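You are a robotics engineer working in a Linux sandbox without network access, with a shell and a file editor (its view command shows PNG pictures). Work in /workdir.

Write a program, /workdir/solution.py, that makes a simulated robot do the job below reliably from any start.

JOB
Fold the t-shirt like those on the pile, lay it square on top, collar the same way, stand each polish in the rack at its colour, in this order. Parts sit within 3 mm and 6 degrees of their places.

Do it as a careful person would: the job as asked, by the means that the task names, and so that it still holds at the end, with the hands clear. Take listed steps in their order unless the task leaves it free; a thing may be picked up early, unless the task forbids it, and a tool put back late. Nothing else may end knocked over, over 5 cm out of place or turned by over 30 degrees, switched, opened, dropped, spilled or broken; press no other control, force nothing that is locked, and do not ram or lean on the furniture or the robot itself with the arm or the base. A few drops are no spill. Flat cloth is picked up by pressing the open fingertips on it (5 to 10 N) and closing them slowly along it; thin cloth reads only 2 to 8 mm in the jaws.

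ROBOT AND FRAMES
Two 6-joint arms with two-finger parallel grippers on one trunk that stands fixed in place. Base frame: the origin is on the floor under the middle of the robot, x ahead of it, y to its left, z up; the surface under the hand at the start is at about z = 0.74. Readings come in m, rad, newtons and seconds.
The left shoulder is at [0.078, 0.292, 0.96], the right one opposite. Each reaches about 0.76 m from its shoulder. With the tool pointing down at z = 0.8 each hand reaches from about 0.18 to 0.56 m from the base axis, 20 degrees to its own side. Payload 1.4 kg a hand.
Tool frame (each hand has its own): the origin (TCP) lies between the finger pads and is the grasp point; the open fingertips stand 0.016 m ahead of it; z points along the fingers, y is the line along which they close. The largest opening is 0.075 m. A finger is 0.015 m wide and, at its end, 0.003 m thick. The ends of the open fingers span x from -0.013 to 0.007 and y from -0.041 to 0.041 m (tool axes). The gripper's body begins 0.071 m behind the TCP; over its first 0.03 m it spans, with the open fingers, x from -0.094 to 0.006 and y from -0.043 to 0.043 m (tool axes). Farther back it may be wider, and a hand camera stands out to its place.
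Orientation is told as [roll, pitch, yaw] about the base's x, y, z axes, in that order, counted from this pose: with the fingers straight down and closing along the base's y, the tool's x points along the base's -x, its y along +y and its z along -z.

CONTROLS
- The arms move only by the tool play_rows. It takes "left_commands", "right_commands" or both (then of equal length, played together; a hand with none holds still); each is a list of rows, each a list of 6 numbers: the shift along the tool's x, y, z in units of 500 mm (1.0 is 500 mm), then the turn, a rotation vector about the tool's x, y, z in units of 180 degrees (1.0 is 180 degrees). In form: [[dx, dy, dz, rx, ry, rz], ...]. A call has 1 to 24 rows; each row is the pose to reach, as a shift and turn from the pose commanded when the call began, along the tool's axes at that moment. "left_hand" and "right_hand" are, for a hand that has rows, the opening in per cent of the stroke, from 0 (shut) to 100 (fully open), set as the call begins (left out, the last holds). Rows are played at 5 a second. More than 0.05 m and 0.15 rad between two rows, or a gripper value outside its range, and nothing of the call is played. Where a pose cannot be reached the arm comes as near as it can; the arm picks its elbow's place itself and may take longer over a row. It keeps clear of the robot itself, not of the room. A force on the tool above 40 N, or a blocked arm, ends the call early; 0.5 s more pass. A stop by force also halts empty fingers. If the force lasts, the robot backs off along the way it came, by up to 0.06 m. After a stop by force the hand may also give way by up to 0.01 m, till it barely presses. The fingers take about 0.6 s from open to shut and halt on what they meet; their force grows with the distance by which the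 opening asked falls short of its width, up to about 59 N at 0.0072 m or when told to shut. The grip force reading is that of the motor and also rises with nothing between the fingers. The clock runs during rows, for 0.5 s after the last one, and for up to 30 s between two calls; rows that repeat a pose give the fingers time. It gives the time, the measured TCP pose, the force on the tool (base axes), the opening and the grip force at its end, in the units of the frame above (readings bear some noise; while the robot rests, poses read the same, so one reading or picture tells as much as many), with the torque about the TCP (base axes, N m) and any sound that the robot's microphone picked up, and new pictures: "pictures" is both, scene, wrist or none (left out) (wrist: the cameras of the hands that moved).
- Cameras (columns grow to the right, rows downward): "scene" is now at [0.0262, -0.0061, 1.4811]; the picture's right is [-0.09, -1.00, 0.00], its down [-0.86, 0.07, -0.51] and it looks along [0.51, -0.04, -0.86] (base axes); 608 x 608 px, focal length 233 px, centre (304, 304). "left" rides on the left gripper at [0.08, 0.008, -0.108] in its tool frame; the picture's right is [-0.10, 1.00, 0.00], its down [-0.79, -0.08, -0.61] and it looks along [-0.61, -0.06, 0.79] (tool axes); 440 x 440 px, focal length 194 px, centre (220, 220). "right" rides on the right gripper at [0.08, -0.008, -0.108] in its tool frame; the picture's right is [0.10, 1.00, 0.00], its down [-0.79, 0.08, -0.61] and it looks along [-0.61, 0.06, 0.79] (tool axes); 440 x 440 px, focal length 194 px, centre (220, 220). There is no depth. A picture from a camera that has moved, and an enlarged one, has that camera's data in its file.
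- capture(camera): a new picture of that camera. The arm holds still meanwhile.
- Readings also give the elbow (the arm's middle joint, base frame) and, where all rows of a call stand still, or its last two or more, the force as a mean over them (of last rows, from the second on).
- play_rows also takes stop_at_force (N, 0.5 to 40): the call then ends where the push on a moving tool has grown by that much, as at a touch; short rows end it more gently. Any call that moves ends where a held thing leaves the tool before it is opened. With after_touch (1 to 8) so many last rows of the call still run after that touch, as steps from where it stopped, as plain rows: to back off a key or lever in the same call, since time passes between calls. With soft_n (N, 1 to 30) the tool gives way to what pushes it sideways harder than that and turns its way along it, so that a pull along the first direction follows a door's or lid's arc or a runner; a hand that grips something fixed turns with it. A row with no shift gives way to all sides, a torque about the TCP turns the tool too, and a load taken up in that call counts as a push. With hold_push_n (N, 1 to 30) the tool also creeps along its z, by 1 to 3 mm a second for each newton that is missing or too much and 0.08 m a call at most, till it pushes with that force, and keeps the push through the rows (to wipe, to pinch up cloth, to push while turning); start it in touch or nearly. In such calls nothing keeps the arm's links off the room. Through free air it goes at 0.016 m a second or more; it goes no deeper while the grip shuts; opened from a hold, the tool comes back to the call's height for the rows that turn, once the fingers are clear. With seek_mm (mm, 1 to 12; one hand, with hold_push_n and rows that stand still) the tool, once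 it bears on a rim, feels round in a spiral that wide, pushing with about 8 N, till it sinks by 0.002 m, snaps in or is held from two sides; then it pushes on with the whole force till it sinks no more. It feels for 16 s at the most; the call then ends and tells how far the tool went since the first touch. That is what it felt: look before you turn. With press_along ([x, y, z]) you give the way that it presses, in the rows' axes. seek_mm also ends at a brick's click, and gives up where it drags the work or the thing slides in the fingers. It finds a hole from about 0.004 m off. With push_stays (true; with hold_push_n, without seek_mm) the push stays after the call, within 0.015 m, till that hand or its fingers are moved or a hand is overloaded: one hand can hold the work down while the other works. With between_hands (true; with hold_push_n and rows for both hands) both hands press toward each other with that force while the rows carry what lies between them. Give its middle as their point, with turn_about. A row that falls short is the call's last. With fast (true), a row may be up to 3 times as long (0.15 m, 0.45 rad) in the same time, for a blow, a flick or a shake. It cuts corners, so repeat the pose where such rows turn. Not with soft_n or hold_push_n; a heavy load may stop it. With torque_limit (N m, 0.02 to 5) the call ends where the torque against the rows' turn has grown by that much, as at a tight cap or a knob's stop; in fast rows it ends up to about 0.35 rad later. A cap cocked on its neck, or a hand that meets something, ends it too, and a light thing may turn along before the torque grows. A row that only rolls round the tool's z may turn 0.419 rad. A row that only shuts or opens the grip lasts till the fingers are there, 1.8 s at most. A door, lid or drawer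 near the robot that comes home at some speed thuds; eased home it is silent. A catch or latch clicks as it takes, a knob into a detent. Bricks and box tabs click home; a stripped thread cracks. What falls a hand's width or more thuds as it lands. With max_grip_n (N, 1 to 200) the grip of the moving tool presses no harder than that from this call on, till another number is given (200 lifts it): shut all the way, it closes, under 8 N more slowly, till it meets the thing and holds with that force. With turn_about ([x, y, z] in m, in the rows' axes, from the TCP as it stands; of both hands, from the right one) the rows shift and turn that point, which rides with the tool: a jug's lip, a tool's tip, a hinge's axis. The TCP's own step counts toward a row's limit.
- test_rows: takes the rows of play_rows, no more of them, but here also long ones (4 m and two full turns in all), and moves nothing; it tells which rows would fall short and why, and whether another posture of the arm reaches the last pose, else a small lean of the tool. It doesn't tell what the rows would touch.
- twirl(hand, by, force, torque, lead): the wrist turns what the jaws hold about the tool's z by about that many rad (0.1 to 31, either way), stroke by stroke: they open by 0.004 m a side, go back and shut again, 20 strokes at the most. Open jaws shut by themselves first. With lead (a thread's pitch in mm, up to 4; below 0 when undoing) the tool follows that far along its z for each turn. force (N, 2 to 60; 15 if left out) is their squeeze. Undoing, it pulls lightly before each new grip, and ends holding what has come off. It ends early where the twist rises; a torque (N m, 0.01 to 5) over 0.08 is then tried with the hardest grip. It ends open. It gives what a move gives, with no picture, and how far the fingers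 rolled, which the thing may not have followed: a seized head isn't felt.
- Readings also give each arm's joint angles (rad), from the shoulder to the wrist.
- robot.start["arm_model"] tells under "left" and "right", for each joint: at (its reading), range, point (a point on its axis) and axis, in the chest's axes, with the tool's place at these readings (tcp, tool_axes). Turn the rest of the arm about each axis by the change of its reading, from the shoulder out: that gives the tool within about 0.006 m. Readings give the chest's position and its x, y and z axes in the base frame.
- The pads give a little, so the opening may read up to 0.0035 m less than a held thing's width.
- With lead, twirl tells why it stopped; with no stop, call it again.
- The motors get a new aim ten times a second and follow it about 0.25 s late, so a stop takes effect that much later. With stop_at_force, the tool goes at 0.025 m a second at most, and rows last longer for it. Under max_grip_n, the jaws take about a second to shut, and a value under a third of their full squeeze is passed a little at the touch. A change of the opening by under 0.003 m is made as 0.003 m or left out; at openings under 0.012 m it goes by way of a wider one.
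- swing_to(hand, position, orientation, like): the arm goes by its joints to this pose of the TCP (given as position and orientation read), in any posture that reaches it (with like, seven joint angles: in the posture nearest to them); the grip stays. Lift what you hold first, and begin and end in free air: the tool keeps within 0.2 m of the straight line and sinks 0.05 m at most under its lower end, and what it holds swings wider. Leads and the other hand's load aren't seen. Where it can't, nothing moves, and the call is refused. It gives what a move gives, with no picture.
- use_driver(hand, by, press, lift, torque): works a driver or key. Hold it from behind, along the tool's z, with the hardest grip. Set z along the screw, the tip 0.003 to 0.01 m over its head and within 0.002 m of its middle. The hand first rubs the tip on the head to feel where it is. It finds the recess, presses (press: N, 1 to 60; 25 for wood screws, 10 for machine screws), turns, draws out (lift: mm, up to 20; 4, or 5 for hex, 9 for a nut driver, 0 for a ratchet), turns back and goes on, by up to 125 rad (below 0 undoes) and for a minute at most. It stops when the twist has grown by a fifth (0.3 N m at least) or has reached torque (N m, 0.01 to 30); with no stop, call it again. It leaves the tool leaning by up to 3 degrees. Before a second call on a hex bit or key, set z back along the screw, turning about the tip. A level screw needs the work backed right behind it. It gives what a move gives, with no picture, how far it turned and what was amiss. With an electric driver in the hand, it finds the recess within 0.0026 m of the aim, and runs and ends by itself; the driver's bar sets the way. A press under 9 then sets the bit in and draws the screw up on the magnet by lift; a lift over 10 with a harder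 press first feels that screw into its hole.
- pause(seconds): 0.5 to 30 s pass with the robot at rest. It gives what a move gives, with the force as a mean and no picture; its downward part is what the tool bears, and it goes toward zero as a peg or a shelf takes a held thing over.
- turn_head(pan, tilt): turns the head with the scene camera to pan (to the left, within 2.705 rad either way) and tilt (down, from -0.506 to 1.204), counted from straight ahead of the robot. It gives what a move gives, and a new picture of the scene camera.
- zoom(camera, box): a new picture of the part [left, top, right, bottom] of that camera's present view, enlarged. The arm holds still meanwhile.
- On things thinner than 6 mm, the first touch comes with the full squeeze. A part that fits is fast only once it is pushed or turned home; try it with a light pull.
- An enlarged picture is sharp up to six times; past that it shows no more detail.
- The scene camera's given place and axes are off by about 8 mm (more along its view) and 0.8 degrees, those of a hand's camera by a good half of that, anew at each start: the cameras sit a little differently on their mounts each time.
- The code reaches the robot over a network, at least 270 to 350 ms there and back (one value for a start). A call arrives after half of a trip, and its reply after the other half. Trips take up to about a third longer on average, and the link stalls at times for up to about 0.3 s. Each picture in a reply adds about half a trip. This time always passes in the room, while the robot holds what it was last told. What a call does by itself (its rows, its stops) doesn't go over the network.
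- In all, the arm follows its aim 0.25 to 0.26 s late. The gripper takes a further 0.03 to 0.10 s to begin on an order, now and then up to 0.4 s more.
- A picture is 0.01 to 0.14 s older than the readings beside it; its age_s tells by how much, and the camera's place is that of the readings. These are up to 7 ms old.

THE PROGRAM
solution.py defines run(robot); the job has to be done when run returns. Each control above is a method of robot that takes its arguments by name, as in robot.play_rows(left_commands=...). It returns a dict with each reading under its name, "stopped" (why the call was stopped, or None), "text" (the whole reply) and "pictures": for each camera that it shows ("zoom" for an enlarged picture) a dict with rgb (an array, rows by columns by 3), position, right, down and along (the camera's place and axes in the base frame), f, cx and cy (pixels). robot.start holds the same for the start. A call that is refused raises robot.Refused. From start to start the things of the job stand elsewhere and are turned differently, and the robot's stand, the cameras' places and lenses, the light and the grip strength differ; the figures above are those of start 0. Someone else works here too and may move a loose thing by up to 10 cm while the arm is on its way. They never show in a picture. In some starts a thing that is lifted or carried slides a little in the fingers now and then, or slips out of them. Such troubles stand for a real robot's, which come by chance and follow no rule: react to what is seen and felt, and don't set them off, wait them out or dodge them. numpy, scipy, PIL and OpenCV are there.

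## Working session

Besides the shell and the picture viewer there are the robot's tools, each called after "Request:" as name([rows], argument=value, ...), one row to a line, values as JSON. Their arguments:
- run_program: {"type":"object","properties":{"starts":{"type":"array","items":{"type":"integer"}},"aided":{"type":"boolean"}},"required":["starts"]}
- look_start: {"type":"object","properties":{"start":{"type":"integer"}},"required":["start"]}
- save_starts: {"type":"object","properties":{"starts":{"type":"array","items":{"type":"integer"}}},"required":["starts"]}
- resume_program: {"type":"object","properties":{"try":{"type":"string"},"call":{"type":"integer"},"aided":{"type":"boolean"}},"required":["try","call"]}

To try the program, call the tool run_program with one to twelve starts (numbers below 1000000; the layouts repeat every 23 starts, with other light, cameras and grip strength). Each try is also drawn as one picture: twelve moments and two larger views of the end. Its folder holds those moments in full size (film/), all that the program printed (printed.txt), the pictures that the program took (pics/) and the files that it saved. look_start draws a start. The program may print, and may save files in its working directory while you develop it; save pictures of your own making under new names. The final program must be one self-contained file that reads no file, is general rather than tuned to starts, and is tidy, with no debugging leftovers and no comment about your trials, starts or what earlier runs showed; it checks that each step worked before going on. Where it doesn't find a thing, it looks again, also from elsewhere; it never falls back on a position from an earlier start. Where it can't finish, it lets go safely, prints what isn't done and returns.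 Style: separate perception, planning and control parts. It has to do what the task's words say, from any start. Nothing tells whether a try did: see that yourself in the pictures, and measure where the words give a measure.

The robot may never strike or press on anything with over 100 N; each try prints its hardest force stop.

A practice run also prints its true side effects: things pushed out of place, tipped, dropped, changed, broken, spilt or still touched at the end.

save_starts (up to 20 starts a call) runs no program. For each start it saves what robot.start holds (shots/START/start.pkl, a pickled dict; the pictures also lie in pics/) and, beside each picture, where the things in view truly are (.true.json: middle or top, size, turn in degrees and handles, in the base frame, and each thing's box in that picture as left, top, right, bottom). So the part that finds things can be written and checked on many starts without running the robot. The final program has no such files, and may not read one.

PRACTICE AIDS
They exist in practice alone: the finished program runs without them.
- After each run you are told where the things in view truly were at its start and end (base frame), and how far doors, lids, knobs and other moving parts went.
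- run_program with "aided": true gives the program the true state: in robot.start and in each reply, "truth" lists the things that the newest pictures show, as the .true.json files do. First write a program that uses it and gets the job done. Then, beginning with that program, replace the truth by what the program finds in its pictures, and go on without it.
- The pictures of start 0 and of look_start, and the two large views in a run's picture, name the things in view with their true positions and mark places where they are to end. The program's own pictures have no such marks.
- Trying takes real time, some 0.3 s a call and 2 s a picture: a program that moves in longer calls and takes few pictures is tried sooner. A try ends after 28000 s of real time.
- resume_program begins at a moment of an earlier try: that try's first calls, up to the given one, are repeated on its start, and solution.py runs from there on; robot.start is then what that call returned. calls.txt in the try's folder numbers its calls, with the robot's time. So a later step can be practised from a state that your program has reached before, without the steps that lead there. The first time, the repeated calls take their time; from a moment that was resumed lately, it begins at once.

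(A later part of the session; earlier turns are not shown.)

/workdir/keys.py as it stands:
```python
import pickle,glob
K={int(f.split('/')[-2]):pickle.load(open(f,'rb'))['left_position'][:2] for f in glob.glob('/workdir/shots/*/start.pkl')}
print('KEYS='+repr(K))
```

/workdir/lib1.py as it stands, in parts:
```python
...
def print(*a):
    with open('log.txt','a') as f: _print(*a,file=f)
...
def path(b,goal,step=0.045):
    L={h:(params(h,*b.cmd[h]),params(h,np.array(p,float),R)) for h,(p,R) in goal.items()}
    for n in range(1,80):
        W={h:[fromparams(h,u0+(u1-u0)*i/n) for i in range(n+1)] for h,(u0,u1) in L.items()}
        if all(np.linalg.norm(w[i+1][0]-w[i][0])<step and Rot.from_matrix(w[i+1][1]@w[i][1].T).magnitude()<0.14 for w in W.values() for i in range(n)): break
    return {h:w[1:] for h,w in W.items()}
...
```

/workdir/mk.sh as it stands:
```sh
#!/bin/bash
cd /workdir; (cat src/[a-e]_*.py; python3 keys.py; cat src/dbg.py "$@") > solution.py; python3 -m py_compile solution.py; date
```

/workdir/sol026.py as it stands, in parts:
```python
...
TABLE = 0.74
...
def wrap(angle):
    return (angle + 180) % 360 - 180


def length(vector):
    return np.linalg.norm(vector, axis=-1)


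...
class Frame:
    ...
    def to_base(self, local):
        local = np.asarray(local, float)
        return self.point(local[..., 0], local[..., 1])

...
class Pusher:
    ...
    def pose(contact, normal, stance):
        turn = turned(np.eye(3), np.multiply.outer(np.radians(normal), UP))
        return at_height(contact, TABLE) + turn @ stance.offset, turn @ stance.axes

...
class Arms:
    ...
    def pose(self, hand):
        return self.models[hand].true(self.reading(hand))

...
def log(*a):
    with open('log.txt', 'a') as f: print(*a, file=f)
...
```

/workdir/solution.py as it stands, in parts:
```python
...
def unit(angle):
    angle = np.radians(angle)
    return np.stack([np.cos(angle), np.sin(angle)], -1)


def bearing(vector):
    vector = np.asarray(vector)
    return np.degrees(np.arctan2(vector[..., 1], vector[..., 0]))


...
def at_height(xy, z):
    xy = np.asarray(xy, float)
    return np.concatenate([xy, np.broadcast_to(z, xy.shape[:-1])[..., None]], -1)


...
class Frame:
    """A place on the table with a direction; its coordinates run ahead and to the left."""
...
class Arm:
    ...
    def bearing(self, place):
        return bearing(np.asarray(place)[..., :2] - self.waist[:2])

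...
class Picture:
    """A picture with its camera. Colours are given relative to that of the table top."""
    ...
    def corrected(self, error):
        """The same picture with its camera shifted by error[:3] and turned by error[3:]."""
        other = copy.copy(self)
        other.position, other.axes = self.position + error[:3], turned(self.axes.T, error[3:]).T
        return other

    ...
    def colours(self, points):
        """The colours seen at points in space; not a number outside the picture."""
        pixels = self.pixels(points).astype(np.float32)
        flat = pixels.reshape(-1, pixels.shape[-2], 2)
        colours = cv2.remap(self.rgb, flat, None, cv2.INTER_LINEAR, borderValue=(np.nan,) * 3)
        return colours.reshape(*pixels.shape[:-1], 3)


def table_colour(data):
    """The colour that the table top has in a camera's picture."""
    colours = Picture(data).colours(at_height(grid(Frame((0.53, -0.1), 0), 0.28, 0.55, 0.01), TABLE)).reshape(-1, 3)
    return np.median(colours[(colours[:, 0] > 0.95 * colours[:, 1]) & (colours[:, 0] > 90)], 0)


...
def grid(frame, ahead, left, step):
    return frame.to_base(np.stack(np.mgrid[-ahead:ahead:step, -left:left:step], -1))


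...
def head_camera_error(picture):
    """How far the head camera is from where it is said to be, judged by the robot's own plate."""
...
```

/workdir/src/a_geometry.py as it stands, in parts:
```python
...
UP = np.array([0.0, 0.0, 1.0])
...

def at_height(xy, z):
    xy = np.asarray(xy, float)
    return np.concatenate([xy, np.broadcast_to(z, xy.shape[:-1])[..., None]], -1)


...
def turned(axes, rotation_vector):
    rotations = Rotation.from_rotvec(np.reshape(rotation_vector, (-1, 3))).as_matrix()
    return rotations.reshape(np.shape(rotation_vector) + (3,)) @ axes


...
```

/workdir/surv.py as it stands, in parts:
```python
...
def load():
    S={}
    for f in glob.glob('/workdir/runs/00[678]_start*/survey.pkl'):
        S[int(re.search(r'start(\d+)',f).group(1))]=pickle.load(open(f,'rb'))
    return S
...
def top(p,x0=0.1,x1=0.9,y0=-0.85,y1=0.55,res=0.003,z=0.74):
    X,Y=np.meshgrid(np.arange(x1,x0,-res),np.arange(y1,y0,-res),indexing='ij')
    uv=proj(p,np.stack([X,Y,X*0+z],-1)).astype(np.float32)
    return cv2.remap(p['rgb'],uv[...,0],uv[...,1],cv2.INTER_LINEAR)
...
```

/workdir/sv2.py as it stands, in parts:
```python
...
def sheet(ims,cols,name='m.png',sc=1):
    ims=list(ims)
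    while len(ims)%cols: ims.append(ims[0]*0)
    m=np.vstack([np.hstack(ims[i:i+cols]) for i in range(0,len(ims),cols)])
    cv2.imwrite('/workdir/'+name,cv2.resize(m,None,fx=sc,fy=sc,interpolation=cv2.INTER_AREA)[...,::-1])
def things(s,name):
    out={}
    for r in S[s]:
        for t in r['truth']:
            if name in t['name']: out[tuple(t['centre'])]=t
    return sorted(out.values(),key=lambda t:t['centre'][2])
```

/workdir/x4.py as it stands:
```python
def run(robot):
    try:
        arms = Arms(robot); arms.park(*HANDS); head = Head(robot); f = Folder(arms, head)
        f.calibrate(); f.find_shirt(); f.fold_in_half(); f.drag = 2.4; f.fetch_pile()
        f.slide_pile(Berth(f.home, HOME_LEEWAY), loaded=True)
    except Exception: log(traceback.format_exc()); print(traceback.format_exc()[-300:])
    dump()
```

View /workdir/start0/pics/000_scene.png

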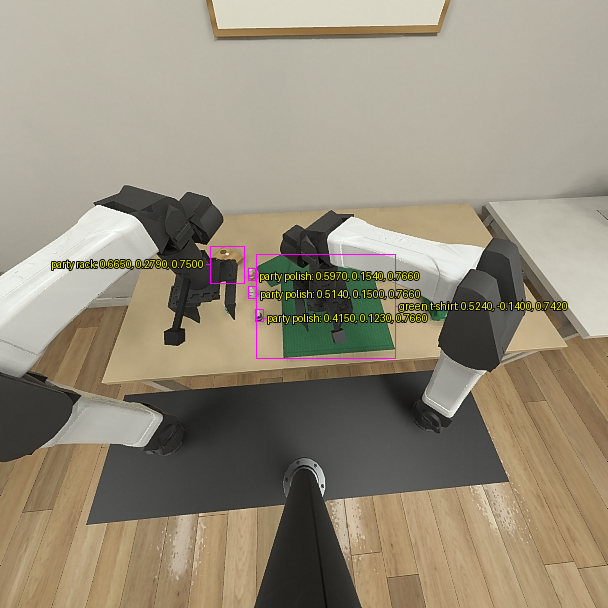

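```bash
cd /workdir; cat surv.py sv2.py; ls runs | sed 's/_.*//' | uniq -c | tr '\n' ' '; python3 - <<'E'
import surv,numpy as np
S=surv.load()
print(len(S), type(S[0]), len(S[0]))
for k,r in enumerate(S[0]):
    print(k, {n:(p['rgb'].shape, round(p['f'])) for n,p in r['pictures'].items()}, [t['name'] for t in r.get('truth',[])])
E
```

```text
import pickle,glob,numpy as np,cv2,re
from PIL import Image
def load():
    S={}
    for f in glob.glob('/workdir/runs/00[678]_start*/survey.pkl'):
        S[int(re.search(r'start(\d+)',f).group(1))]=pickle.load(open(f,'rb'))
    return S
def proj(p,P):
    d=np.asarray(P,float)-p['position']; z=d@p['along']
    return np.stack([p['cx']+p['f']*(d@p['right'])/z,p['cy']+p['f']*(d@p['down'])/z],-1)
def top(p,x0=0.1,x1=0.9,y0=-0.85,y1=0.55,res=0.003,z=0.74):
    X,Y=np.meshgrid(np.arange(x1,x0,-res),np.arange(y1,y0,-res),indexing='ij')
    uv=proj(p,np.stack([X,Y,X*0+z],-1)).astype(np.float32)
    return cv2.remap(p['rgb'],uv[...,0],uv[...,1],cv2.INTER_LINEAR)
if __name__=='__main__':
    S=load(); ims=[]
    for s in sorted(S):
        T=S[s][0]['truth']; sh=[t for t in T if t['name']=='green t-shirt'][0]
        pl=[t for t in T if 'folded' in t['name']]
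        im=top(S[s][0]['pictures']['scene'],res=0.0035); cv2.putText(im,str(s),(5,20),0,0.6,(255,0,0),2); ims.append(im)
    ims.append(ims[0]*0)
    Image.fromarray(np.vstack([np.hstack(ims[i*4:i*4+4]) for i in range(6)])).save('m.png')
import surv,cv2,numpy as np,pickle
from scipy.spatial.transform import Rotation as Rot
S=surv.load(); E=pickle.load(open('/workdir/cal.pkl','rb'))[0][6:].reshape(-1,6)
def fix(p,e):
    R=Rot.from_rotvec(e[3:]).as_matrix(); q=dict(p); q['position']=np.array(p['position'])+e[:3]
    for k in('right','down','along'): q[k]=R@np.array(p[k])
    return q
def pic(s,i): return fix(next(iter(S[s][i]['pictures'].values())),E[s])
def unit(a): return np.array([np.cos(np.radians(a)),np.sin(np.radians(a))])
def local(p,c,a,z,hs=0.16,ho=0.16,res=0.001):
    s,o=np.meshgrid(np.arange(hs,-hs,-res),np.arange(ho,-ho,-res),indexing='ij')
    P=np.array(c[:2])+s[...,None]*unit(a)+o[...,None]*unit(a+90)
    uv=(surv.proj(p,np.concatenate([P,P[...,:1]*0+z],-1))-0.5).astype(np.float32)
    return cv2.remap(p['rgb'],uv[...,0],uv[...,1],cv2.INTER_LINEAR)
def sheet(ims,cols,name='m.png',sc=1):
    ims=list(ims)
    while len(ims)%cols: ims.append(ims[0]*0)
    m=np.vstack([np.hstack(ims[i:i+cols]) for i in range(0,len(ims),cols)])
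    cv2.imwrite('/workdir/'+name,cv2.resize(m,None,fx=sc,fy=sc,interpolation=cv2.INTER_AREA)[...,::-1])
def things(s,name):
    out={}
    for r in S[s]:
        for t in r['truth']:
            if name in t['name']: out[tuple(t['centre'])]=t
    return sorted(out.values(),key=lambda t:t['centre'][2])
      1 002       1 004       1 005       6 006      12 007       5 008       4 009       6 011       6 012       6 013      12 014      12 015       2 016      12 017      12 018      12 019      12 020       4 021       6 022      12 023       4 024      12 025       8 026 23 <class 'list'> 4
0 {'scene': ((608, 608, 3), 233)} ['green t-shirt', 'party rack', 'party polish', 'party polish', 'party polish', 'party polish', 'party polish', 'folded green t-shirt', 'folded green t-shirt']
1 {'zoom': ((608, 608, 3), 632)} ['green t-shirt', 'party rack', 'party polish', 'party polish', 'party polish', 'party polish', 'party polish', 'folded green t-shirt', 'folded green t-shirt']
2 {'zoom': ((608, 608, 3), 1080)} ['green t-shirt', 'party rack', 'party polish', 'party polish', 'party polish', 'party polish', 'party polish', 'folded green t-shirt', 'folded green t-shirt']
3 {'zoom': ((608, 608, 3), 919)} ['green t-shirt', 'party rack', 'party polish', 'party polish', 'party polish', 'party polish', 'party polish', 'folded green t-shirt', 'folded green t-shirt']
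```

```bash
cd /workdir; python3 - <<'E'
import surv,sv2,numpy as np,cv2
S=sv2.S
ims=[]
for s in range(23):
    p=sv2.pic(s,0)
    im=surv.top(p,0.15,0.85,-0.1,0.6,0.003)
    # draw truth
    for t in sv2.things(s,'polish'):
        c=t['centre']; cv2.circle(im,(int((0.6-c[1])/0.003),int((0.85-c[0])/0.003)),4,(255,0,0),1)
    cv2.putText(im,str(s),(5,15),0,0.5,(255,0,0),1)
    ims.append(im)
sv2.sheet(ims,6)
for s in range(23):
    r=sv2.things(s,'rack')[0]; sh=sv2.things(s,'green t-shirt')[0]
    print(s,'rack',r['centre'][:2],r['yaw'],'b',sorted([tuple(t['centre'][:2]) for t in sv2.things(s,'polish')],key=lambda c:c[1]),'shirt',sh['centre'][:2])
E
```

```text
0 rack [0.665, 0.279] -38.0 b [(0.415, 0.123), (0.514, 0.15), (0.597, 0.154), (0.452, 0.228), (0.514, 0.343)] shirt [0.524, -0.14]
1 rack [0.635, 0.263] -119.0 b [(0.43, 0.134), (0.4, 0.182), (0.423, 0.23), (0.395, 0.313), (0.46, 0.405)] shirt [0.474, -0.14]
2 rack [0.618, 0.291] 122.0 b [(0.454, 0.127), (0.403, 0.13), (0.298, 0.149), (0.461, 0.252), (0.411, 0.31)] shirt [0.524, -0.14]
3 rack [0.646, 0.189] -76.0 b [(0.464, 0.069), (0.322, 0.105), (0.507, 0.193), (0.522, 0.242), (0.411, 0.251)] shirt [0.524, -0.19]
4 rack [0.582, 0.183] -103.0 b [(0.456, 0.105), (0.296, 0.147), (0.391, 0.199), (0.439, 0.251), (0.379, 0.299)] shirt [0.474, -0.19]
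5 rack [0.706, 0.308] 113.0 b [(0.23, 0.141), (0.354, 0.146), (0.48, 0.203), (0.568, 0.283), (0.492, 0.351)] shirt [0.474, -0.14]
6 rack [0.658, 0.25] -2.0 b [(0.446, 0.102), (0.302, 0.154), (0.483, 0.172), (0.322, 0.253), (0.375, 0.39)] shirt [0.474, -0.14]
7 rack [0.586, 0.323] -94.0 b [(0.32, 0.108), (0.269, 0.148), (0.423, 0.164), (0.353, 0.166), (0.482, 0.243)] shirt [0.474, -0.14]
8 rack [0.63, 0.266] 125.0 b [(0.51, 0.017), (0.33, 0.126), (0.504, 0.138), (0.456, 0.251), (0.364, 0.285)] shirt [0.524, -0.19]
9 rack [0.65, 0.244] -108.0 b [(0.386, 0.123), (0.526, 0.242), (0.423, 0.267), (0.354, 0.316), (0.456, 0.318)] shirt [0.524, -0.14]
10 rack [0.652, 0.314] -72.0 b [(0.467, 0.113), (0.435, 0.194), (0.524, 0.233), (0.282, 0.239), (0.339, 0.287)] shirt [0.524, -0.09]
11 rack [0.578, 0.295] -33.0 b [(0.42, 0.113), (0.353, 0.131), (0.225, 0.142), (0.265, 0.218), (0.444, 0.299)] shirt [0.474, -0.14]
12 rack [0.578, 0.24] -70.0 b [(0.303, 0.128), (0.351, 0.175), (0.313, 0.225), (0.365, 0.271), (0.305, 0.34)] shirt [0.474, -0.14]
13 rack [0.623, 0.299] -89.0 b [(0.451, 0.164), (0.379, 0.194), (0.504, 0.214), (0.273, 0.249), (0.374, 0.321)] shirt [0.524, -0.09]
14 rack [0.691, 0.243] 53.0 b [(0.465, 0.142), (0.53, 0.161), (0.509, 0.206), (0.564, 0.279), (0.502, 0.3)] shirt [0.524, -0.14]
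15 rack [0.579, 0.227] -97.0 b [(0.345, 0.108), (0.438, 0.191), (0.422, 0.255), (0.442, 0.306), (0.339, 0.347)] shirt [0.474, -0.14]
16 rack [0.557, 0.229] -89.0 b [(0.344, 0.099), (0.413, 0.127), (0.326, 0.246), (0.425, 0.259), (0.629, 0.341)] shirt [0.474, -0.14]
17 rack [0.685, 0.256] -33.0 b [(0.482, 0.07), (0.448, 0.129), (0.505, 0.189), (0.469, 0.283), (0.549, 0.368)] shirt [0.524, -0.14]
18 rack [0.579, 0.25] 78.0 b [(0.346, 0.136), (0.429, 0.138), (0.459, 0.222), (0.435, 0.305), (0.476, 0.39)] shirt [0.474, -0.14]
19 rack [0.645, 0.303] 45.0 b [(0.511, 0.095), (0.403, 0.178), (0.496, 0.308), (0.405, 0.322), (0.505, 0.374)] shirt [0.524, -0.14]
20 rack [0.663, 0.247] -161.0 b [(0.259, 0.102), (0.471, 0.17), (0.36, 0.215), (0.447, 0.334), (0.527, 0.367)] shirt [0.474, -0.14]
21 rack [0.672, 0.248] -43.0 b [(0.308, 0.111), (0.379, 0.144), (0.506, 0.242), (0.492, 0.308), (0.481, 0.439)] shirt [0.474, -0.14]
22 rack [0.689, 0.252] 78.0 b [(0.376, 0.147), (0.265, 0.225), (0.465, 0.232), (0.53, 0.247), (0.434, 0.32)] shirt [0.474, -0.14]
```

View /workdir/m.png

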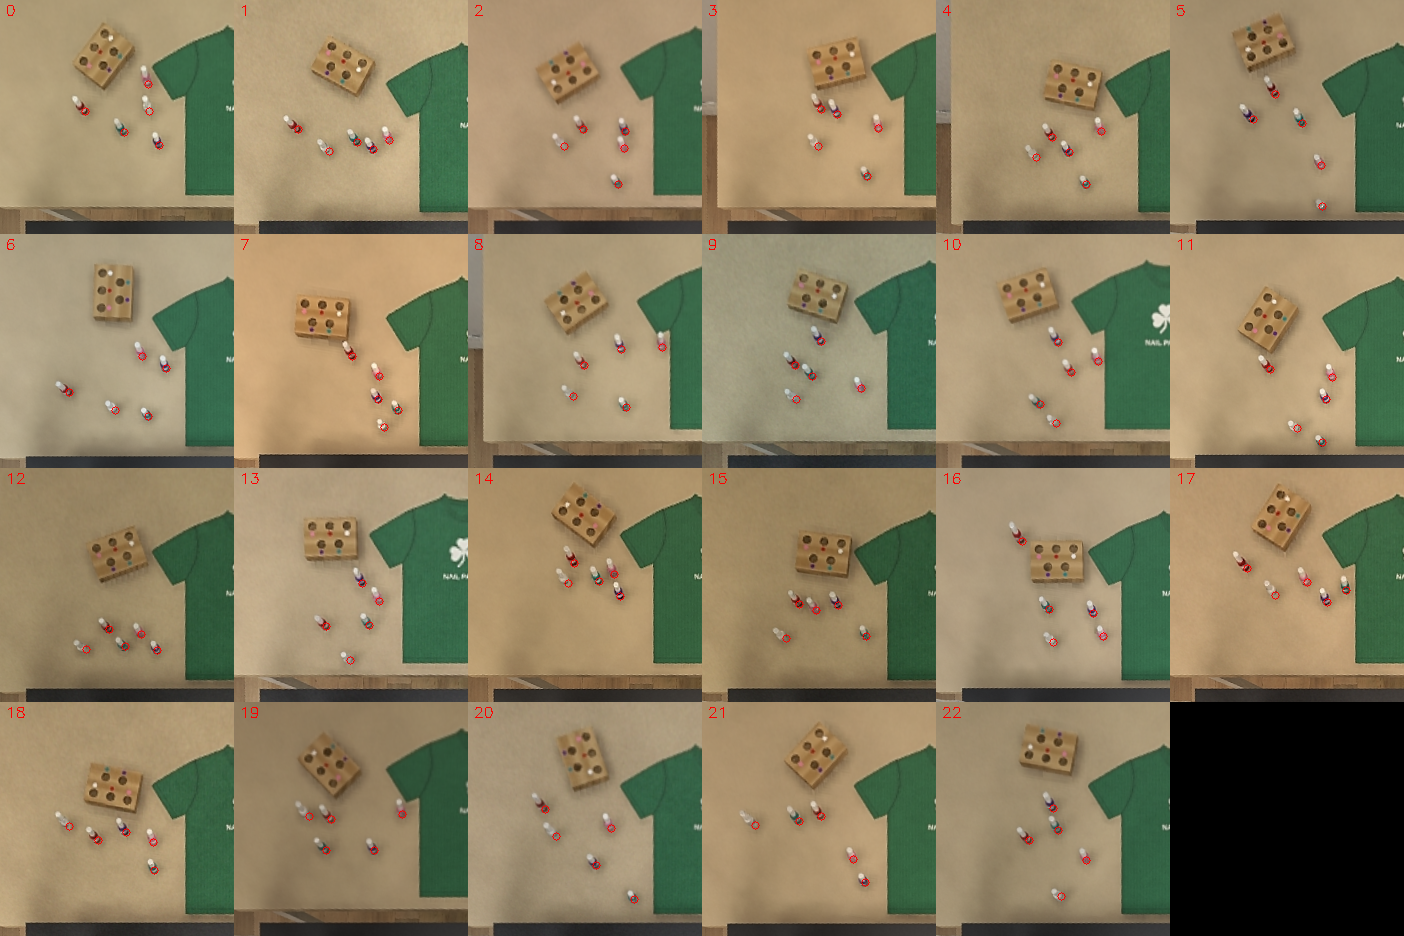

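```bash
cd /workdir; python3 - <<'E'
import surv,sv2,numpy as np,cv2
S=sv2.S
ims=[S[s][2]['pictures']['zoom']['rgb'] for s in (0,14,19,9)]
sv2.sheet(ims,2)
E
ls runs/002* runs/004* runs/005* | head -40; ls runs/009_start0/pics | head -50
```

```text
runs/002_start1:
pics

runs/004_start0:
calls.txt
film
film.png
pics
printed.txt
solution.py

runs/005_start0:
calls.txt
film
film.png
pics
printed.txt
solution.py
000_left.json
000_left.png
000_right.json
000_right.png
000_scene.json
000_scene.png
001_scene.json
001_scene.png
005_left.json
005_left.png
005_right.json
005_right.png
009_scene.json
009_scene.png
013_zoom.json
013_zoom.png
018_zoom.json
018_zoom.png
```

View /workdir/m.png

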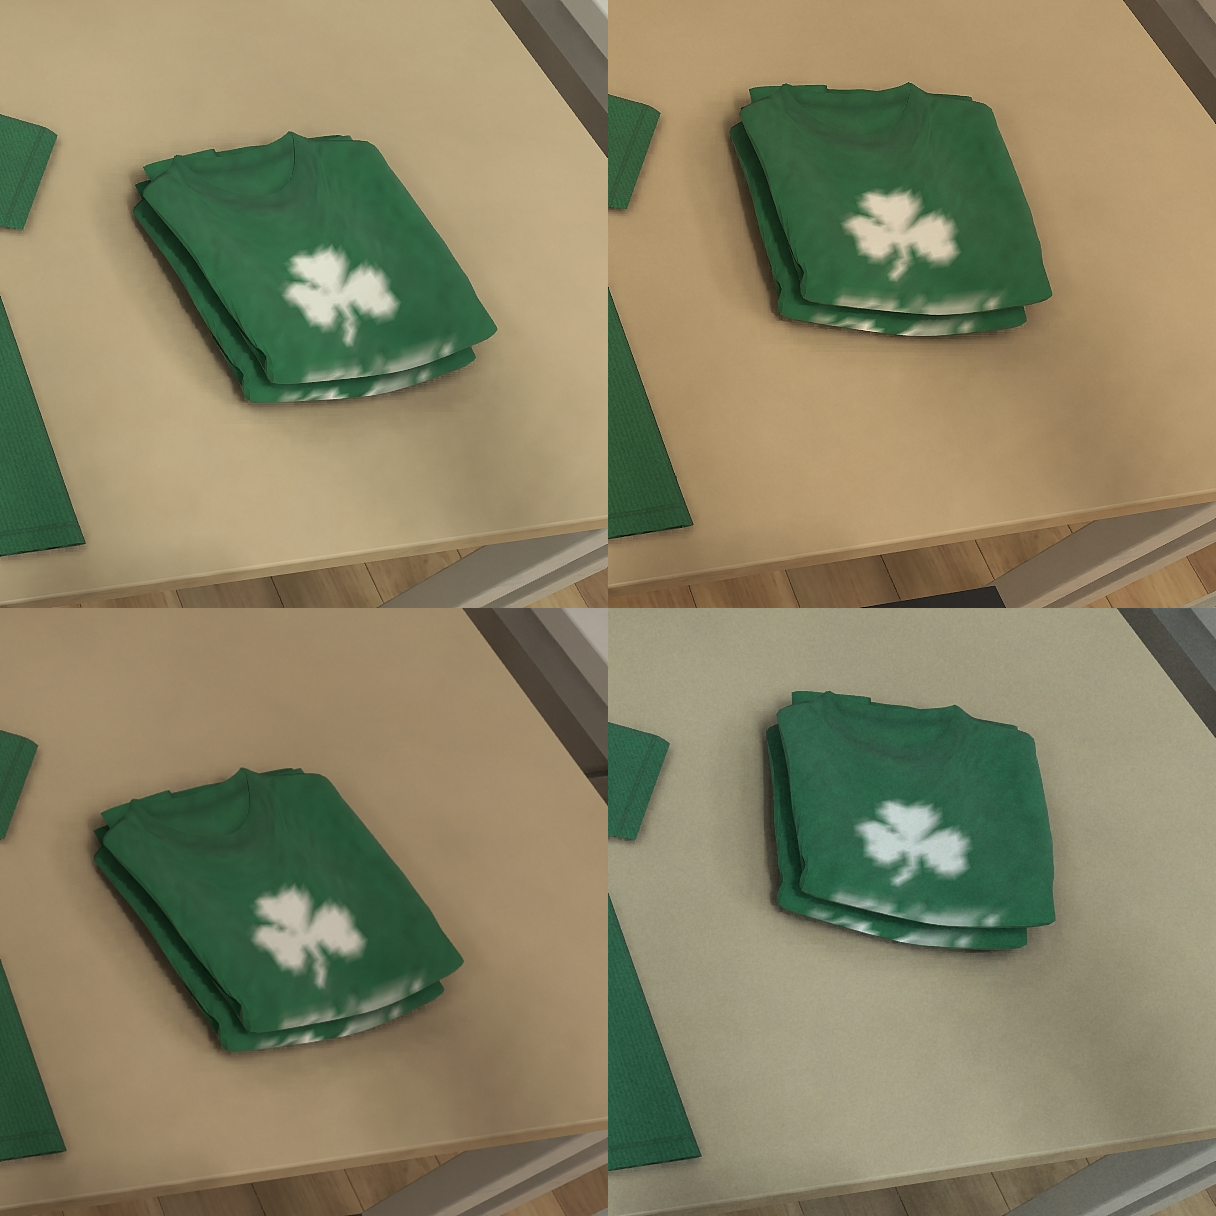

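```bash
cd /workdir; python3 - <<'E'
import surv,sv2,numpy as np,cv2
S=sv2.S
ims=[S[s][3]['pictures']['zoom']['rgb'] for s in (14,19)]
sv2.sheet(ims,2)
E
```

```text
(no output)
```

View /workdir/m.png

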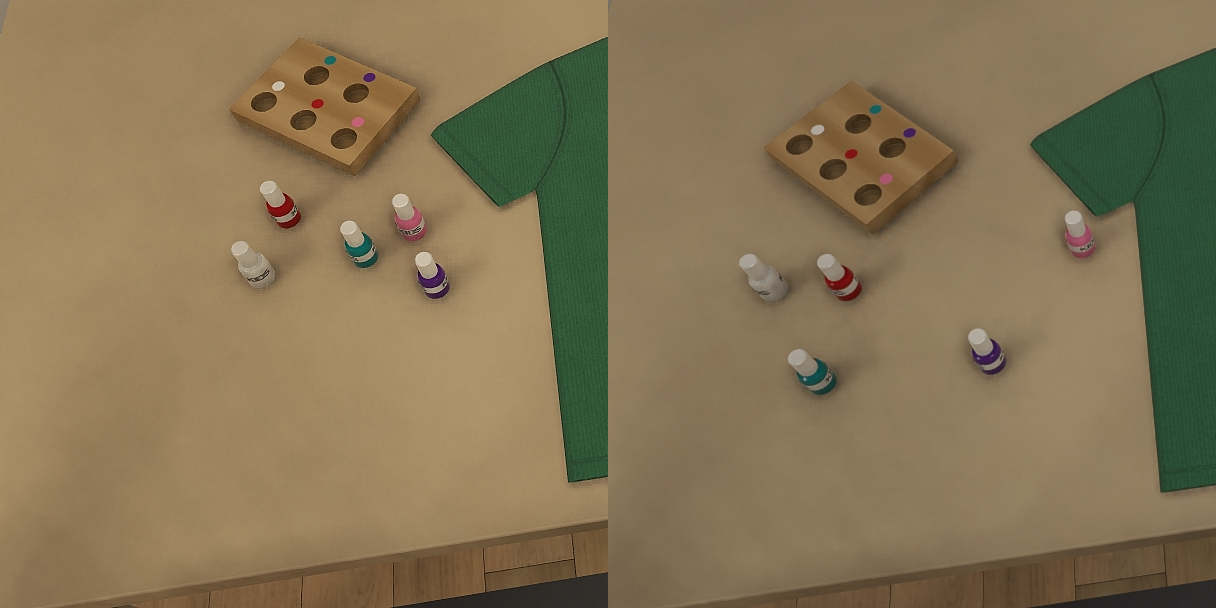

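```bash
cd /workdir; cat > hp.py <<'E'
import surv,numpy as np,cv2,sys
sys.path.insert(0,'/workdir')
import solution as S
SV=surv.load()
def head(s,i=3):
    d=SV[s][0]['pictures']['scene']; col=S.table_colour(d); err=S.head_camera_error(S.Picture(d,col))
    return S.Picture(next(iter(SV[s][i]['pictures'].values())),col).corrected(err)
def things(s,name): return [t for t in SV[s][0]['truth'] if name in t['name']]
def show(im): return np.clip(np.nan_to_num(im)*[200,170,125],0,255).astype(np.uint8)
def sheet(ims,cols,sc=1,name='m.png'):
    ims=list(ims)
    while len(ims)%cols: ims.append(ims[0]*0)
    m=np.vstack([np.hstack(ims[i:i+cols]) for i in range(0,len(ims),cols)])
    cv2.imwrite('/workdir/'+name,cv2.resize(m,None,fx=sc,fy=sc,interpolation=cv2.INTER_AREA)[...,::-1])
E
python3 - <<'E'
from hp import *
np.set_printoptions(precision=2,suppress=True,linewidth=200)
H=np.array([(0.0505,0.032),(0,0.032),(-0.0505,0.032),(0.025,-0.021),(-0.025,-0.021)])
for s in (0,2,7,9,13,19):
    p=head(s); r=things(s,'rack')[0]
    print(s)
    for t in things(s,'polish'):
        c=np.array(t['centre'][:2]); to=S.unit(S.bearing(p.position[:2]-c))
        pts=np.array([S.at_height(c,0.792),S.at_height(c+0.006*to,0.782),S.at_height(c+0.01*to,0.765),S.at_height(c+0.012*to,0.743)])
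        print('  ',*p.colours(pts[None])[0])
ims=[]
for s in range(0,23,2):
    p=head(s); r=things(s,'rack')[0]; f=S.Frame(r['centre'],r['yaw'])
    im=show(p.colours(S.at_height(S.grid(f,0.1,0.08,0.0005),0.76))).copy()
    for h in H: cv2.circle(im,(int((h[1]+0.08)/0.0005),int((h[0]+0.1)/0.0005)),26,(255,0,0),1)
    ims.append(im)
sheet(ims,6,0.7)
E
```

```text
0
   [1.17 1.29 1.56] [0.99 1.07 1.25] [0.96 0.57 0.9 ] [0.72 0.65 0.68]
   [1.11 1.22 1.47] [0.94 1.   1.15] [0.5  0.11 0.08] [0.66 0.64 0.64]
   [1.17 1.29 1.56] [1.02 1.1  1.28] [0.99 1.07 1.25] [0.72 0.71 0.7 ]
   [1.2  1.33 1.61] [1.02 1.1  1.28] [0.41 0.22 0.77] [0.35 0.27 0.41]
   [1.14 1.26 1.52] [0.97 1.04 1.2 ] [0.15 0.55 0.65] [0.68 0.7  0.71]
2
   [1.2  1.33 1.6 ] [1.02 1.1  1.27] [0.98 0.57 0.91] [0.76 0.64 0.71]
   [1.14 1.25 1.49] [1.   1.07 1.22] [0.72 0.16 0.18] [0.69 0.62 0.61]
   [1.1  1.21 1.44] [0.96 1.02 1.17] [0.94 1.01 1.16] [0.7  0.69 0.67]
   [1.2  1.33 1.61] [0.99 1.07 1.24] [0.37 0.21 0.7 ] [0.74 0.73 0.84]
   [1.16 1.29 1.54] [0.95 1.03 1.18] [0.18 0.58 0.7 ] [0.61 0.69 0.72]
7
   [1.19 1.31 1.59] [1.06 1.14 1.33] [1.01 0.59 0.95] [0.78 0.47 0.68]
   [1.14 1.26 1.52] [0.97 1.03 1.19] [0.76 0.14 0.17] [0.47 0.21 0.19]
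   [1.14 1.26 1.52] [0.94 1.02 1.18] [0.94 1.03 1.22] [0.78 0.82 0.91]
   [1.18 1.3  1.58] [0.96 1.04 1.22] [0.36 0.2  0.67] [0.34 0.24 0.4 ]
   [1.18 1.3  1.58] [0.98 1.07 1.26] [0.32 0.69 0.86] [0.26 0.49 0.54]
9
   [1.19 1.31 1.59] [1.01 1.08 1.26] [1.   0.58 0.94] [0.71 0.49 0.64]
   [1.08 1.2  1.43] [0.85 0.9  1.03] [0.57 0.09 0.13] [0.56 0.5  0.51]
   [1.04 1.15 1.39] [0.92 0.99 1.12] [0.88 0.95 1.11] [0.49 0.5  0.51]
   [1.07 1.19 1.43] [0.96 1.04 1.2 ] [0.35 0.2  0.69] [0.63 0.6  0.7 ]
   [1.1  1.21 1.47] [0.94 0.99 1.14] [0.12 0.55 0.68] [0.45 0.54 0.57]
13
   [1.18 1.31 1.56] [0.97 1.06 1.21] [1.   0.6  0.95] [0.73 0.5  0.64]
   [1.11 1.22 1.46] [0.93 0.99 1.12] [0.63 0.15 0.16] [0.6  0.57 0.55]
   [1.1  1.22 1.45] [0.93 0.99 1.12] [0.91 0.99 1.14] [0.65 0.66 0.7 ]
   [1.15 1.27 1.51] [0.95 1.03 1.18] [0.39 0.2  0.74] [0.52 0.48 0.59]
   [1.13 1.24 1.48] [0.95 1.03 1.17] [0.15 0.57 0.68] [0.49 0.59 0.62]
19
   [1.21 1.34 1.63] [1.02 1.11 1.3 ] [1.   0.58 0.92] [0.75 0.69 0.72]
   [1.13 1.24 1.51] [0.96 1.02 1.18] [0.63 0.2  0.2 ] [0.69 0.67 0.67]
   [1.14 1.25 1.53] [0.94 1.   1.16] [0.81 0.86 0.99] [0.69 0.68 0.68]
   [1.2  1.32 1.62] [1.02 1.1  1.29] [0.4  0.22 0.75] [0.72 0.7  0.8 ]
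   [1.11 1.22 1.49] [0.95 1.02 1.16] [0.17 0.47 0.56] [0.61 0.62 0.6 ]
```

View /workdir/m.png

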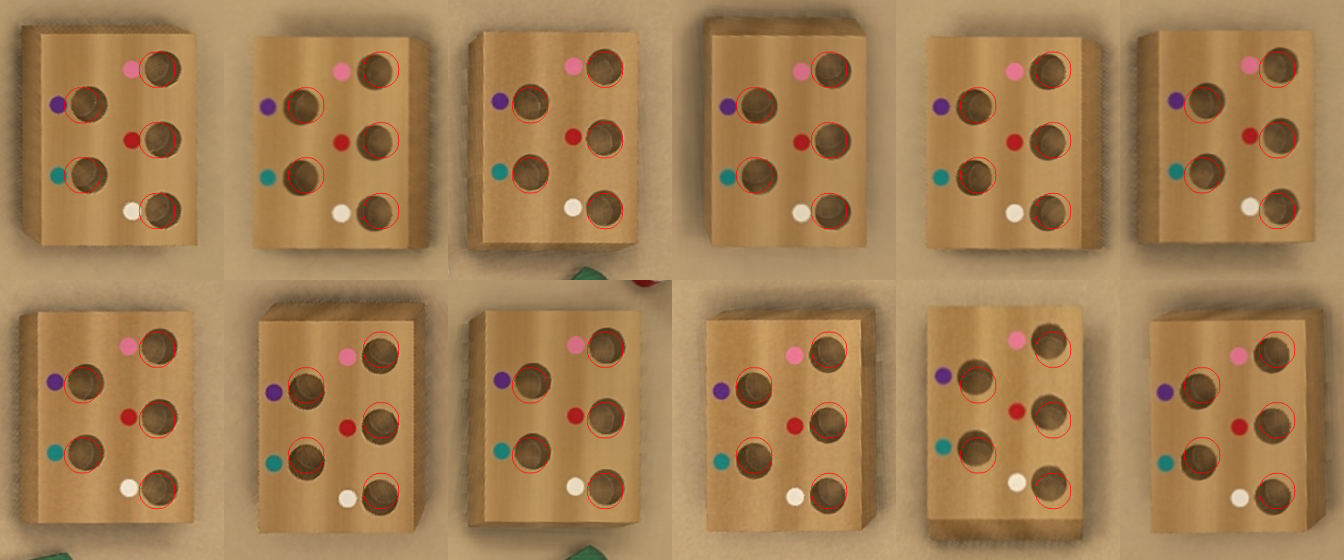

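```bash
cd /workdir; cat > src/b_polish.py <<'E'


RACK_TOP, RACK_SIZE = TABLE + 0.02, np.array([0.15, 0.11])
HOLES = np.array([(0.05, 0.032), (0.0, 0.032), (-0.05, 0.032), (0.025, -0.021), (-0.025, -0.021)])
DOTS, HOLE_RADIUS, DOT_RADIUS = HOLES - (0.0, 0.022), 0.013, 0.006
BOTTLE_HEIGHT, BOTTLE_RADIUS, CAP_RADIUS = 0.052, 0.012, 0.0065
POLISH_AREA = Frame((0.48, 0.25), 0), 0.34, 0.33


def hue(colours):
    colours = np.nan_to_num(colours, nan=1.0) + 0.05
    return colours / length(colours)[..., None]


def peaks(scores, apart, least):
    """The cells of a map that are the highest within so many cells, the highest first."""
    cells = np.argwhere((scores == ndimage.maximum_filter(scores, 2 * apart + 1)) & (scores > least))
    return [tuple(cell) for cell in sorted(cells, key=lambda cell: -scores[tuple(cell)])]


def find_rack(picture, area):
    """The frame of the rack: where spots stand out from the wood in the pattern of its holes and dots."""
    step = 0.002
    places = grid(*area, step)
    colours = np.log(np.nan_to_num(picture.colours(at_height(places, RACK_TOP)), nan=1.0) + 0.1)
    wood = cv2.medianBlur(np.clip(128 + 80 * colours, 0, 255).astype(np.uint8), 25) / 80 - 1.6
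    unlike = np.minimum(length(colours - wood), 0.4) / 0.4
    reach, between = 45, np.r_[HOLES[:3] + (0.025, 0), HOLES[3:] + (0.025, 0), HOLES[2::2] - (0.02, 0), HOLES + (0, 0.018)]
    best = (-1, None)
    for angle in range(0, 360, 5):
        kernel = np.zeros((2 * reach + 1,) * 2, np.float32)
        for spots, radius, weight in ((between, 1, -1), (HOLES, 4, 0.6), (DOTS, 1, 0.4)):
            marks = np.zeros_like(kernel)
            for row, column in np.rint(Frame((0, 0), angle).to_base(spots) / step).astype(int) + reach:
                cv2.circle(marks, (int(column), int(row)), radius, 1, -1)
            kernel += weight * marks / marks.sum()
        scores = cv2.filter2D(unlike.astype(np.float32), -1, kernel, borderType=cv2.BORDER_CONSTANT)
        cell = np.unravel_index(scores.argmax(), scores.shape)
        best = max(best, (scores[cell], Frame(places[cell], angle + area[0].angle)), key=lambda pair: pair[0])
    return best


def find_bottles(picture, area, z=TABLE):
    """The bottles that stand on a level, told by their white caps: the place and the colour of each."""
    places = grid(*area, 0.002)
    away = unit(bearing(places - picture.position[:2]))

    def seen(beyond, aside, height):
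        return picture.colours(at_height(places + beyond * away + aside * away[..., ::-1] * (-1, 1), z + height))

    def white(*where):
        colours = np.nan_to_num(seen(*where))
        return np.clip(6 * (colours[..., 2] - colours[..., 0]), 0, 1) * (colours[..., 0] > 0.7)

    def unlike_table(*where):
        return np.minimum(length(np.nan_to_num(seen(*where), nan=1.0) - 1) / 0.4, 1)

    cap = np.mean([white(0, aside, height) for aside in (-0.004, 0.004) for height in (0.036, 0.044, 0.051)], 0)
    round_cap = np.mean([white(0, -0.011, 0.048), white(0, 0.011, 0.048), white(0.008, 0, 0.056)], 0)
    body = np.mean([unlike_table(0, aside, height) for aside in (-0.009, 0.009) for height in (0.003, 0.012)], 0)
    scores = ndimage.gaussian_filter(cap - 0.7 * round_cap + 0.5 * (body - 1), 1)
    shoulder = np.median([seen(-0.0095, aside, 0.0255) for aside in (-0.004, 0, 0.004)], 0)
    return [(places[cell], shoulder[cell], scores[cell]) for cell in peaks(scores, 10, 0.2)]
E
./mk.sh x4.py; cat > t10.py <<'E'
from hp import *
import time
np.set_printoptions(precision=2,suppress=True,linewidth=200)
for s in range(23):
    p=head(s,int(sys.argv[1])); r=things(s,'rack')[0]; t0=time.time()
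    sc,f=S.find_rack(p,S.POLISH_AREA); t1=time.time()
    B=S.find_bottles(p,S.POLISH_AREA); T=np.array([t['centre'][:2] for t in things(s,'polish')])
    print(s,round(sc,2),(1000*(f.origin-r['centre'][:2])).round(),S.wrap(f.angle-r['yaw']),'|',*[f"{b[2]:.2f}:{1000*S.length(T-b[0]).min():.0f}" for b in B],round(t1-t0,2),round(time.time()-t1,2))
E
python3 t10.py 3
```

```text
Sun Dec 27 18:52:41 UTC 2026
0 0.77 [1. 5.] -2.0 | 0.90:4 0.89:4 0.88:8 0.87:6 0.77:6 0.34:132 0.33 0.16
1 0.71 [1. 7.] -1.0 | 0.90:4 0.89:4 0.88:5 0.87:4 0.77:3 0.37:176 0.32 0.15
2 0.59 [6. 5.] 3.0 | 0.91:4 0.90:5 0.87:5 0.86:5 0.75:4 0.41:125 0.35 0.14
3 0.75 [-2.  3.] 1.0 | 0.91:3 0.88:3 0.86:4 0.84:4 0.74:5 0.41:436 0.32:146 0.34 0.15
4 0.74 [0. 1.] -2.0 | 0.90:6 0.89:3 0.89:6 0.87:4 0.78:3 0.50:484 0.41:405 0.34:107 0.33 0.14
5 0.6 [ 2. 30.] -178.0 | 0.89:5 0.89:4 0.86:4 0.86:4 0.81:3 0.32:105 0.23:350 0.33 0.14
6 0.74 [2. 2.] -3.0 | 0.91:4 0.91:3 0.88:6 0.86:2 0.72:4 0.39:216 0.34 0.15
7 0.73 [-2.  3.] -1.0 | 0.92:4 0.91:2 0.86:2 0.86:3 0.77:4 0.36:89 0.36 0.16
8 0.6 [6. 2.] 0.0 | 0.90:4 0.86:4 0.86:6 0.86:5 0.71:5 0.40:464 0.37:126 0.34 0.14
9 0.72 [2. 6.] -2.0 | 0.90:4 0.89:5 0.88:4 0.87:4 0.76:4 0.40:426 0.39:108 0.34 0.14
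10 0.75 [2. 4.] -3.0 | 0.91:4 0.90:5 0.89:5 0.88:6 0.75:4 0.40:133 0.33 0.15
11 0.76 [-2.  3.] -2.0 | 0.92:3 0.91:4 0.90:4 0.89:5 0.73:4 0.36:161 0.33 0.16
12 0.75 [0. 6.] 0.0 | 0.91:5 0.91:2 0.90:6 0.90:5 0.76:4 0.34:233 0.35 0.15
13 0.74 [1. 5.] -1.0 | 0.92:4 0.89:5 0.88:6 0.86:5 0.72:3 0.36:110 0.35 0.15
14 0.64 [5. 5.] 2.0 | 0.90:5 0.90:4 0.87:6 0.87:4 0.76:4 0.28:128 0.33 0.14
15 0.7 [-1.  5.] 2.0 | 0.90:2 0.89:3 0.88:4 0.88:5 0.76:5 0.33:125 0.32 0.13
16 0.72 [1. 5.] -1.0 | 0.90:4 0.90:5 0.90:4 0.88:6 0.76:4 0.36:143 0.32 0.14
17 0.74 [-1.  2.] -2.0 | 0.91:4 0.90:3 0.88:3 0.87:4 0.76:3 0.37:205 0.33 0.14
18 0.6 [3. 4.] 2.0 | 0.90:2 0.88:5 0.85:6 0.85:2 0.74:6 0.29:132 0.34 0.19
19 0.67 [7. 7.] 0.0 | 0.92:5 0.89:6 0.88:7 0.86:8 0.80:4 0.37:154 0.36 0.15
20 0.68 [3. 5.] -4.0 | 0.90:5 0.90:4 0.88:6 0.84:6 0.72:4 0.41:138 0.34 0.14
21 0.75 [2. 6.] -2.0 | 0.93:3 0.88:7 0.88:5 0.87:7 0.72:5 0.37:188 0.35 0.16
22 0.56 [  5. -24.] 177.0 | 0.90:6 0.89:5 0.87:6 0.86:4 0.74:3 0.31:148 0.34 0.14
```

```bash
cd /workdir; python3 - <<'E'
s=open('src/b_polish.py').read()
a=s.index('def find_rack'); b=s.index('def find_bottles')
new='''def spot_kernel(spots, radius, angle, step):
    """A filter that takes the mean over round spots on the rack, turned by angle."""
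    reach = int(0.09 / step)
    kernel = np.zeros((2 * reach + 1,) * 2, np.float32)
    for row, column in np.rint(Frame((0, 0), angle).to_base(spots) / step).astype(int) + reach:
        cv2.circle(kernel, (int(column), int(row)), round(radius / step), 1, -1)
    return kernel / kernel.sum()


def search_rack(picture, area):
    """The frame in which holes and dots stand out from the wood in the rack's pattern, and how well they do."""
    step = 0.002
    places = grid(*area, step)
    colours = np.nan_to_num(picture.colours(at_height(places, RACK_TOP)), nan=1.0)
    wood = cv2.medianBlur(np.clip(128 * colours, 0, 255).astype(np.uint8), 25) / np.float32(128)
    painted = np.minimum(length(hue(colours) - hue(wood)) / 0.12, 1)
    unlike = np.maximum(painted, np.clip(3 - 3 * length(colours) / (length(wood) + 0.01), 0, 1))
    bare = np.r_[HOLES + (0.025, 0), HOLES - (0.025, 0), DOTS + (0.013, 0), DOTS - (0.013, 0)]
    found = []
    for angle in range(0, 360, 4):
        scores = (cv2.filter2D(painted, -1, 0.5 * spot_kernel(DOTS, 0.003, angle, step))
                  + cv2.filter2D(unlike, -1, 0.5 * spot_kernel(HOLES, 0.009, angle, step) - spot_kernel(bare, 0.002, angle, step)))
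        cell = np.unravel_index(scores.argmax(), scores.shape)
        found.append((Frame(places[cell], angle + area[0].angle), scores[cell]))
    return max(found, key=lambda pair: pair[1])


def rings(middles, radius, angles):
    """Points on level circles, with the tangent at each."""
    points = np.reshape(middles, (-1, 1, 3)) + at_height(radius * unit(angles), 0.0)
    return points.reshape(-1, 3), np.tile(at_height(unit(angles + 90), 0.0), (len(points), 1))


def rack_outline(_):
    holes = rings(at_height(HOLES, 0.0), HOLE_RADIUS, np.arange(0, 360, 12))
    dots = rings(at_height(DOTS, 0.0), DOT_RADIUS, np.arange(0, 360, 15))
    return np.r_[holes[0], dots[0]], np.r_[holes[1], dots[1]]


def fit_outline(picture, pose, outline, spread, reaches):
    """Moves a thing till its outline lies on edges in the picture; spread tells how far it is likely to be off.

    Gives its pose and the share of the outline that was found."""
    def moved(shares):
        return pose[0] + shares[:3] * spread[:3], turned(pose[1], shares[3:] * spread[3:])

    shares = np.zeros(6)
    for reach in reaches:
        place, axes = moved(shares)
        points, tangents = outline((picture.position - place) @ axes)
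        rays, tangents = place + points @ axes.T - picture.position, tangents @ axes.T
        offsets = np.linspace(-reach, reach, 41)
        lines = rays[:, None] + offsets[:, None] * normalised(np.cross(tangents, rays))[:, None]
        colours = np.log(picture.colours(picture.position + lines) + 0.15)
        slopes = np.nan_to_num(length(ndimage.gaussian_filter1d(colours, 2, axis=1, order=1, mode="nearest")))
        best = (slopes * np.exp(-0.7 * (offsets / reach) ** 2)).argmax(1)
        rows = np.nonzero((slopes.max(1) > 0.015) & (best > 2) & (best < 38))[0]
        planes = normalised(np.cross(tangents[rows], lines[rows, best[rows]]))

        def misses(shares):
            place, axes = moved(shares)
            return ((place + points[rows] @ axes.T - picture.position) * planes).sum(1) / (0.25 * reach)

        def residuals(shares):
            off = misses(shares)
            return np.r_[off / np.sqrt(1 + off ** 2), shares]

        shares = optimize.least_squares(residuals, shares, max_nfev=12).x
    return moved(shares), np.sum(abs(misses(shares)) < 1.5) / len(points)


def flat_pose(frame, z):
    return at_height(frame.origin, z), turned(np.eye(3), np.radians(frame.angle) * UP)


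'''
s=s[:a]+new+s[b:]
s=s.replace('''def hue(colours):
    colours = np.nan_to_num(colours, nan=1.0) + 0.05
    return colours / length(colours)[..., None]''','''def hue(colours):
    return normalised(np.nan_to_num(colours, nan=1.0) + np.float32(0.05))''')
open('src/b_polish.py','w').write(s)
s=open('src/a_geometry.py').read()
s=s.replace('''def at_height(''','''def normalised(vector):
    return vector / length(vector)[..., None]


def at_height(''',1)
open('src/a_geometry.py','w').write(s)
E
./mk.sh x4.py; cat > t10.py <<'E'
from hp import *
import time
np.set_printoptions(precision=2,suppress=True,linewidth=200)
for s in range(23):
    p=head(s,int(sys.argv[1])); r=things(s,'rack')[0]; t0=time.time()
    f,sc=S.search_rack(p,S.POLISH_AREA); t1=time.time()
    (pl,ax),sh=S.fit_outline(p,S.flat_pose(f,0.76),S.rack_outline,np.array([.01,.01,0,0,0,.1]),(0.005,0.003,0.002))
    print(s,round(sc,2),(1000*(f.origin-r['centre'][:2])).round(),S.wrap(f.angle-r['yaw']),'|',(1000*(pl[:2]-r['centre'][:2])).round(1),round(S.wrap(S.bearing(ax[:,0])-r['yaw']),1),round(sh,2),round(t1-t0,2),round(time.time()-t1,2))
E
python3 t10.py 3
```

```text
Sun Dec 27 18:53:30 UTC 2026
0 0.84 [1. 3.] -2.0 | [2.5 3.5] -0.0 0.92 0.79 0.02
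1 0.83 [1. 5.] 3.0 | [0.7 4.1] 0.0 0.9 0.76 0.02
2 0.78 [4. 5.] 2.0 | [3.5 4.2] -0.1 0.77 0.75 0.02
3 0.81 [-0.  3.] 0.0 | [0.  2.4] -0.3 0.92 0.73 0.02
4 0.82 [0. 3.] -1.0 | [0.1 2.3] -0.2 0.93 0.74 0.02
5 0.76 [4. 4.] 3.0 | [3.2 3.7] 0.2 0.82 0.77 0.02
6 0.83 [2. 2.] -2.0 | [1.1 2.8] 0.0 0.87 0.76 0.02
7 0.83 [0. 5.] -2.0 | [-1.8  2.9] -0.4 0.93 0.72 0.02
8 0.78 [4. 4.] -1.0 | [2.7 3.7] -0.1 0.83 0.75 0.03
9 0.84 [2. 4.] 0.0 | [1.  3.5] -0.3 0.91 0.8 0.02
10 0.82 [2. 6.] 0.0 | [1.7 3.9] 0.1 0.92 0.78 0.02
11 0.85 [2. 3.] 1.0 | [0.5 2.7] -0.3 0.96 0.77 0.02
12 0.82 [2. 2.] 2.0 | [1.1 2.7] 0.1 0.95 0.82 0.02
13 0.84 [-1.  5.] 1.0 | [0.3 3.4] 0.3 0.91 0.78 0.02
14 0.8 [7. 3.] -1.0 | [3.9 3.4] 0.2 0.83 0.78 0.02
15 0.82 [-1.  3.] 1.0 | [-0.8  2.7] 0.3 0.93 0.77 0.02
16 0.82 [1. 5.] 1.0 | [1.1 3.2] -0.3 0.92 0.76 0.02
17 0.85 [1. 2.] 1.0 | [0.1 2.5] 0.4 0.9 0.79 0.02
18 0.78 [3. 4.] 2.0 | [2.2 3.5] 0.4 0.81 0.77 0.02
19 0.8 [7. 3.] -1.0 | [4.5 4.2] 0.0 0.8 0.84 0.03
20 0.8 [5. 5.] 1.0 | [4.4 4.9] -0.0 0.81 0.8 0.03
21 0.83 [4. 4.] 3.0 | [3.  3.9] -0.0 0.92 0.84 0.02
22 0.77 [5. 4.] 2.0 | [4.7 3.7] 0.7 0.8 0.84 0.02
```

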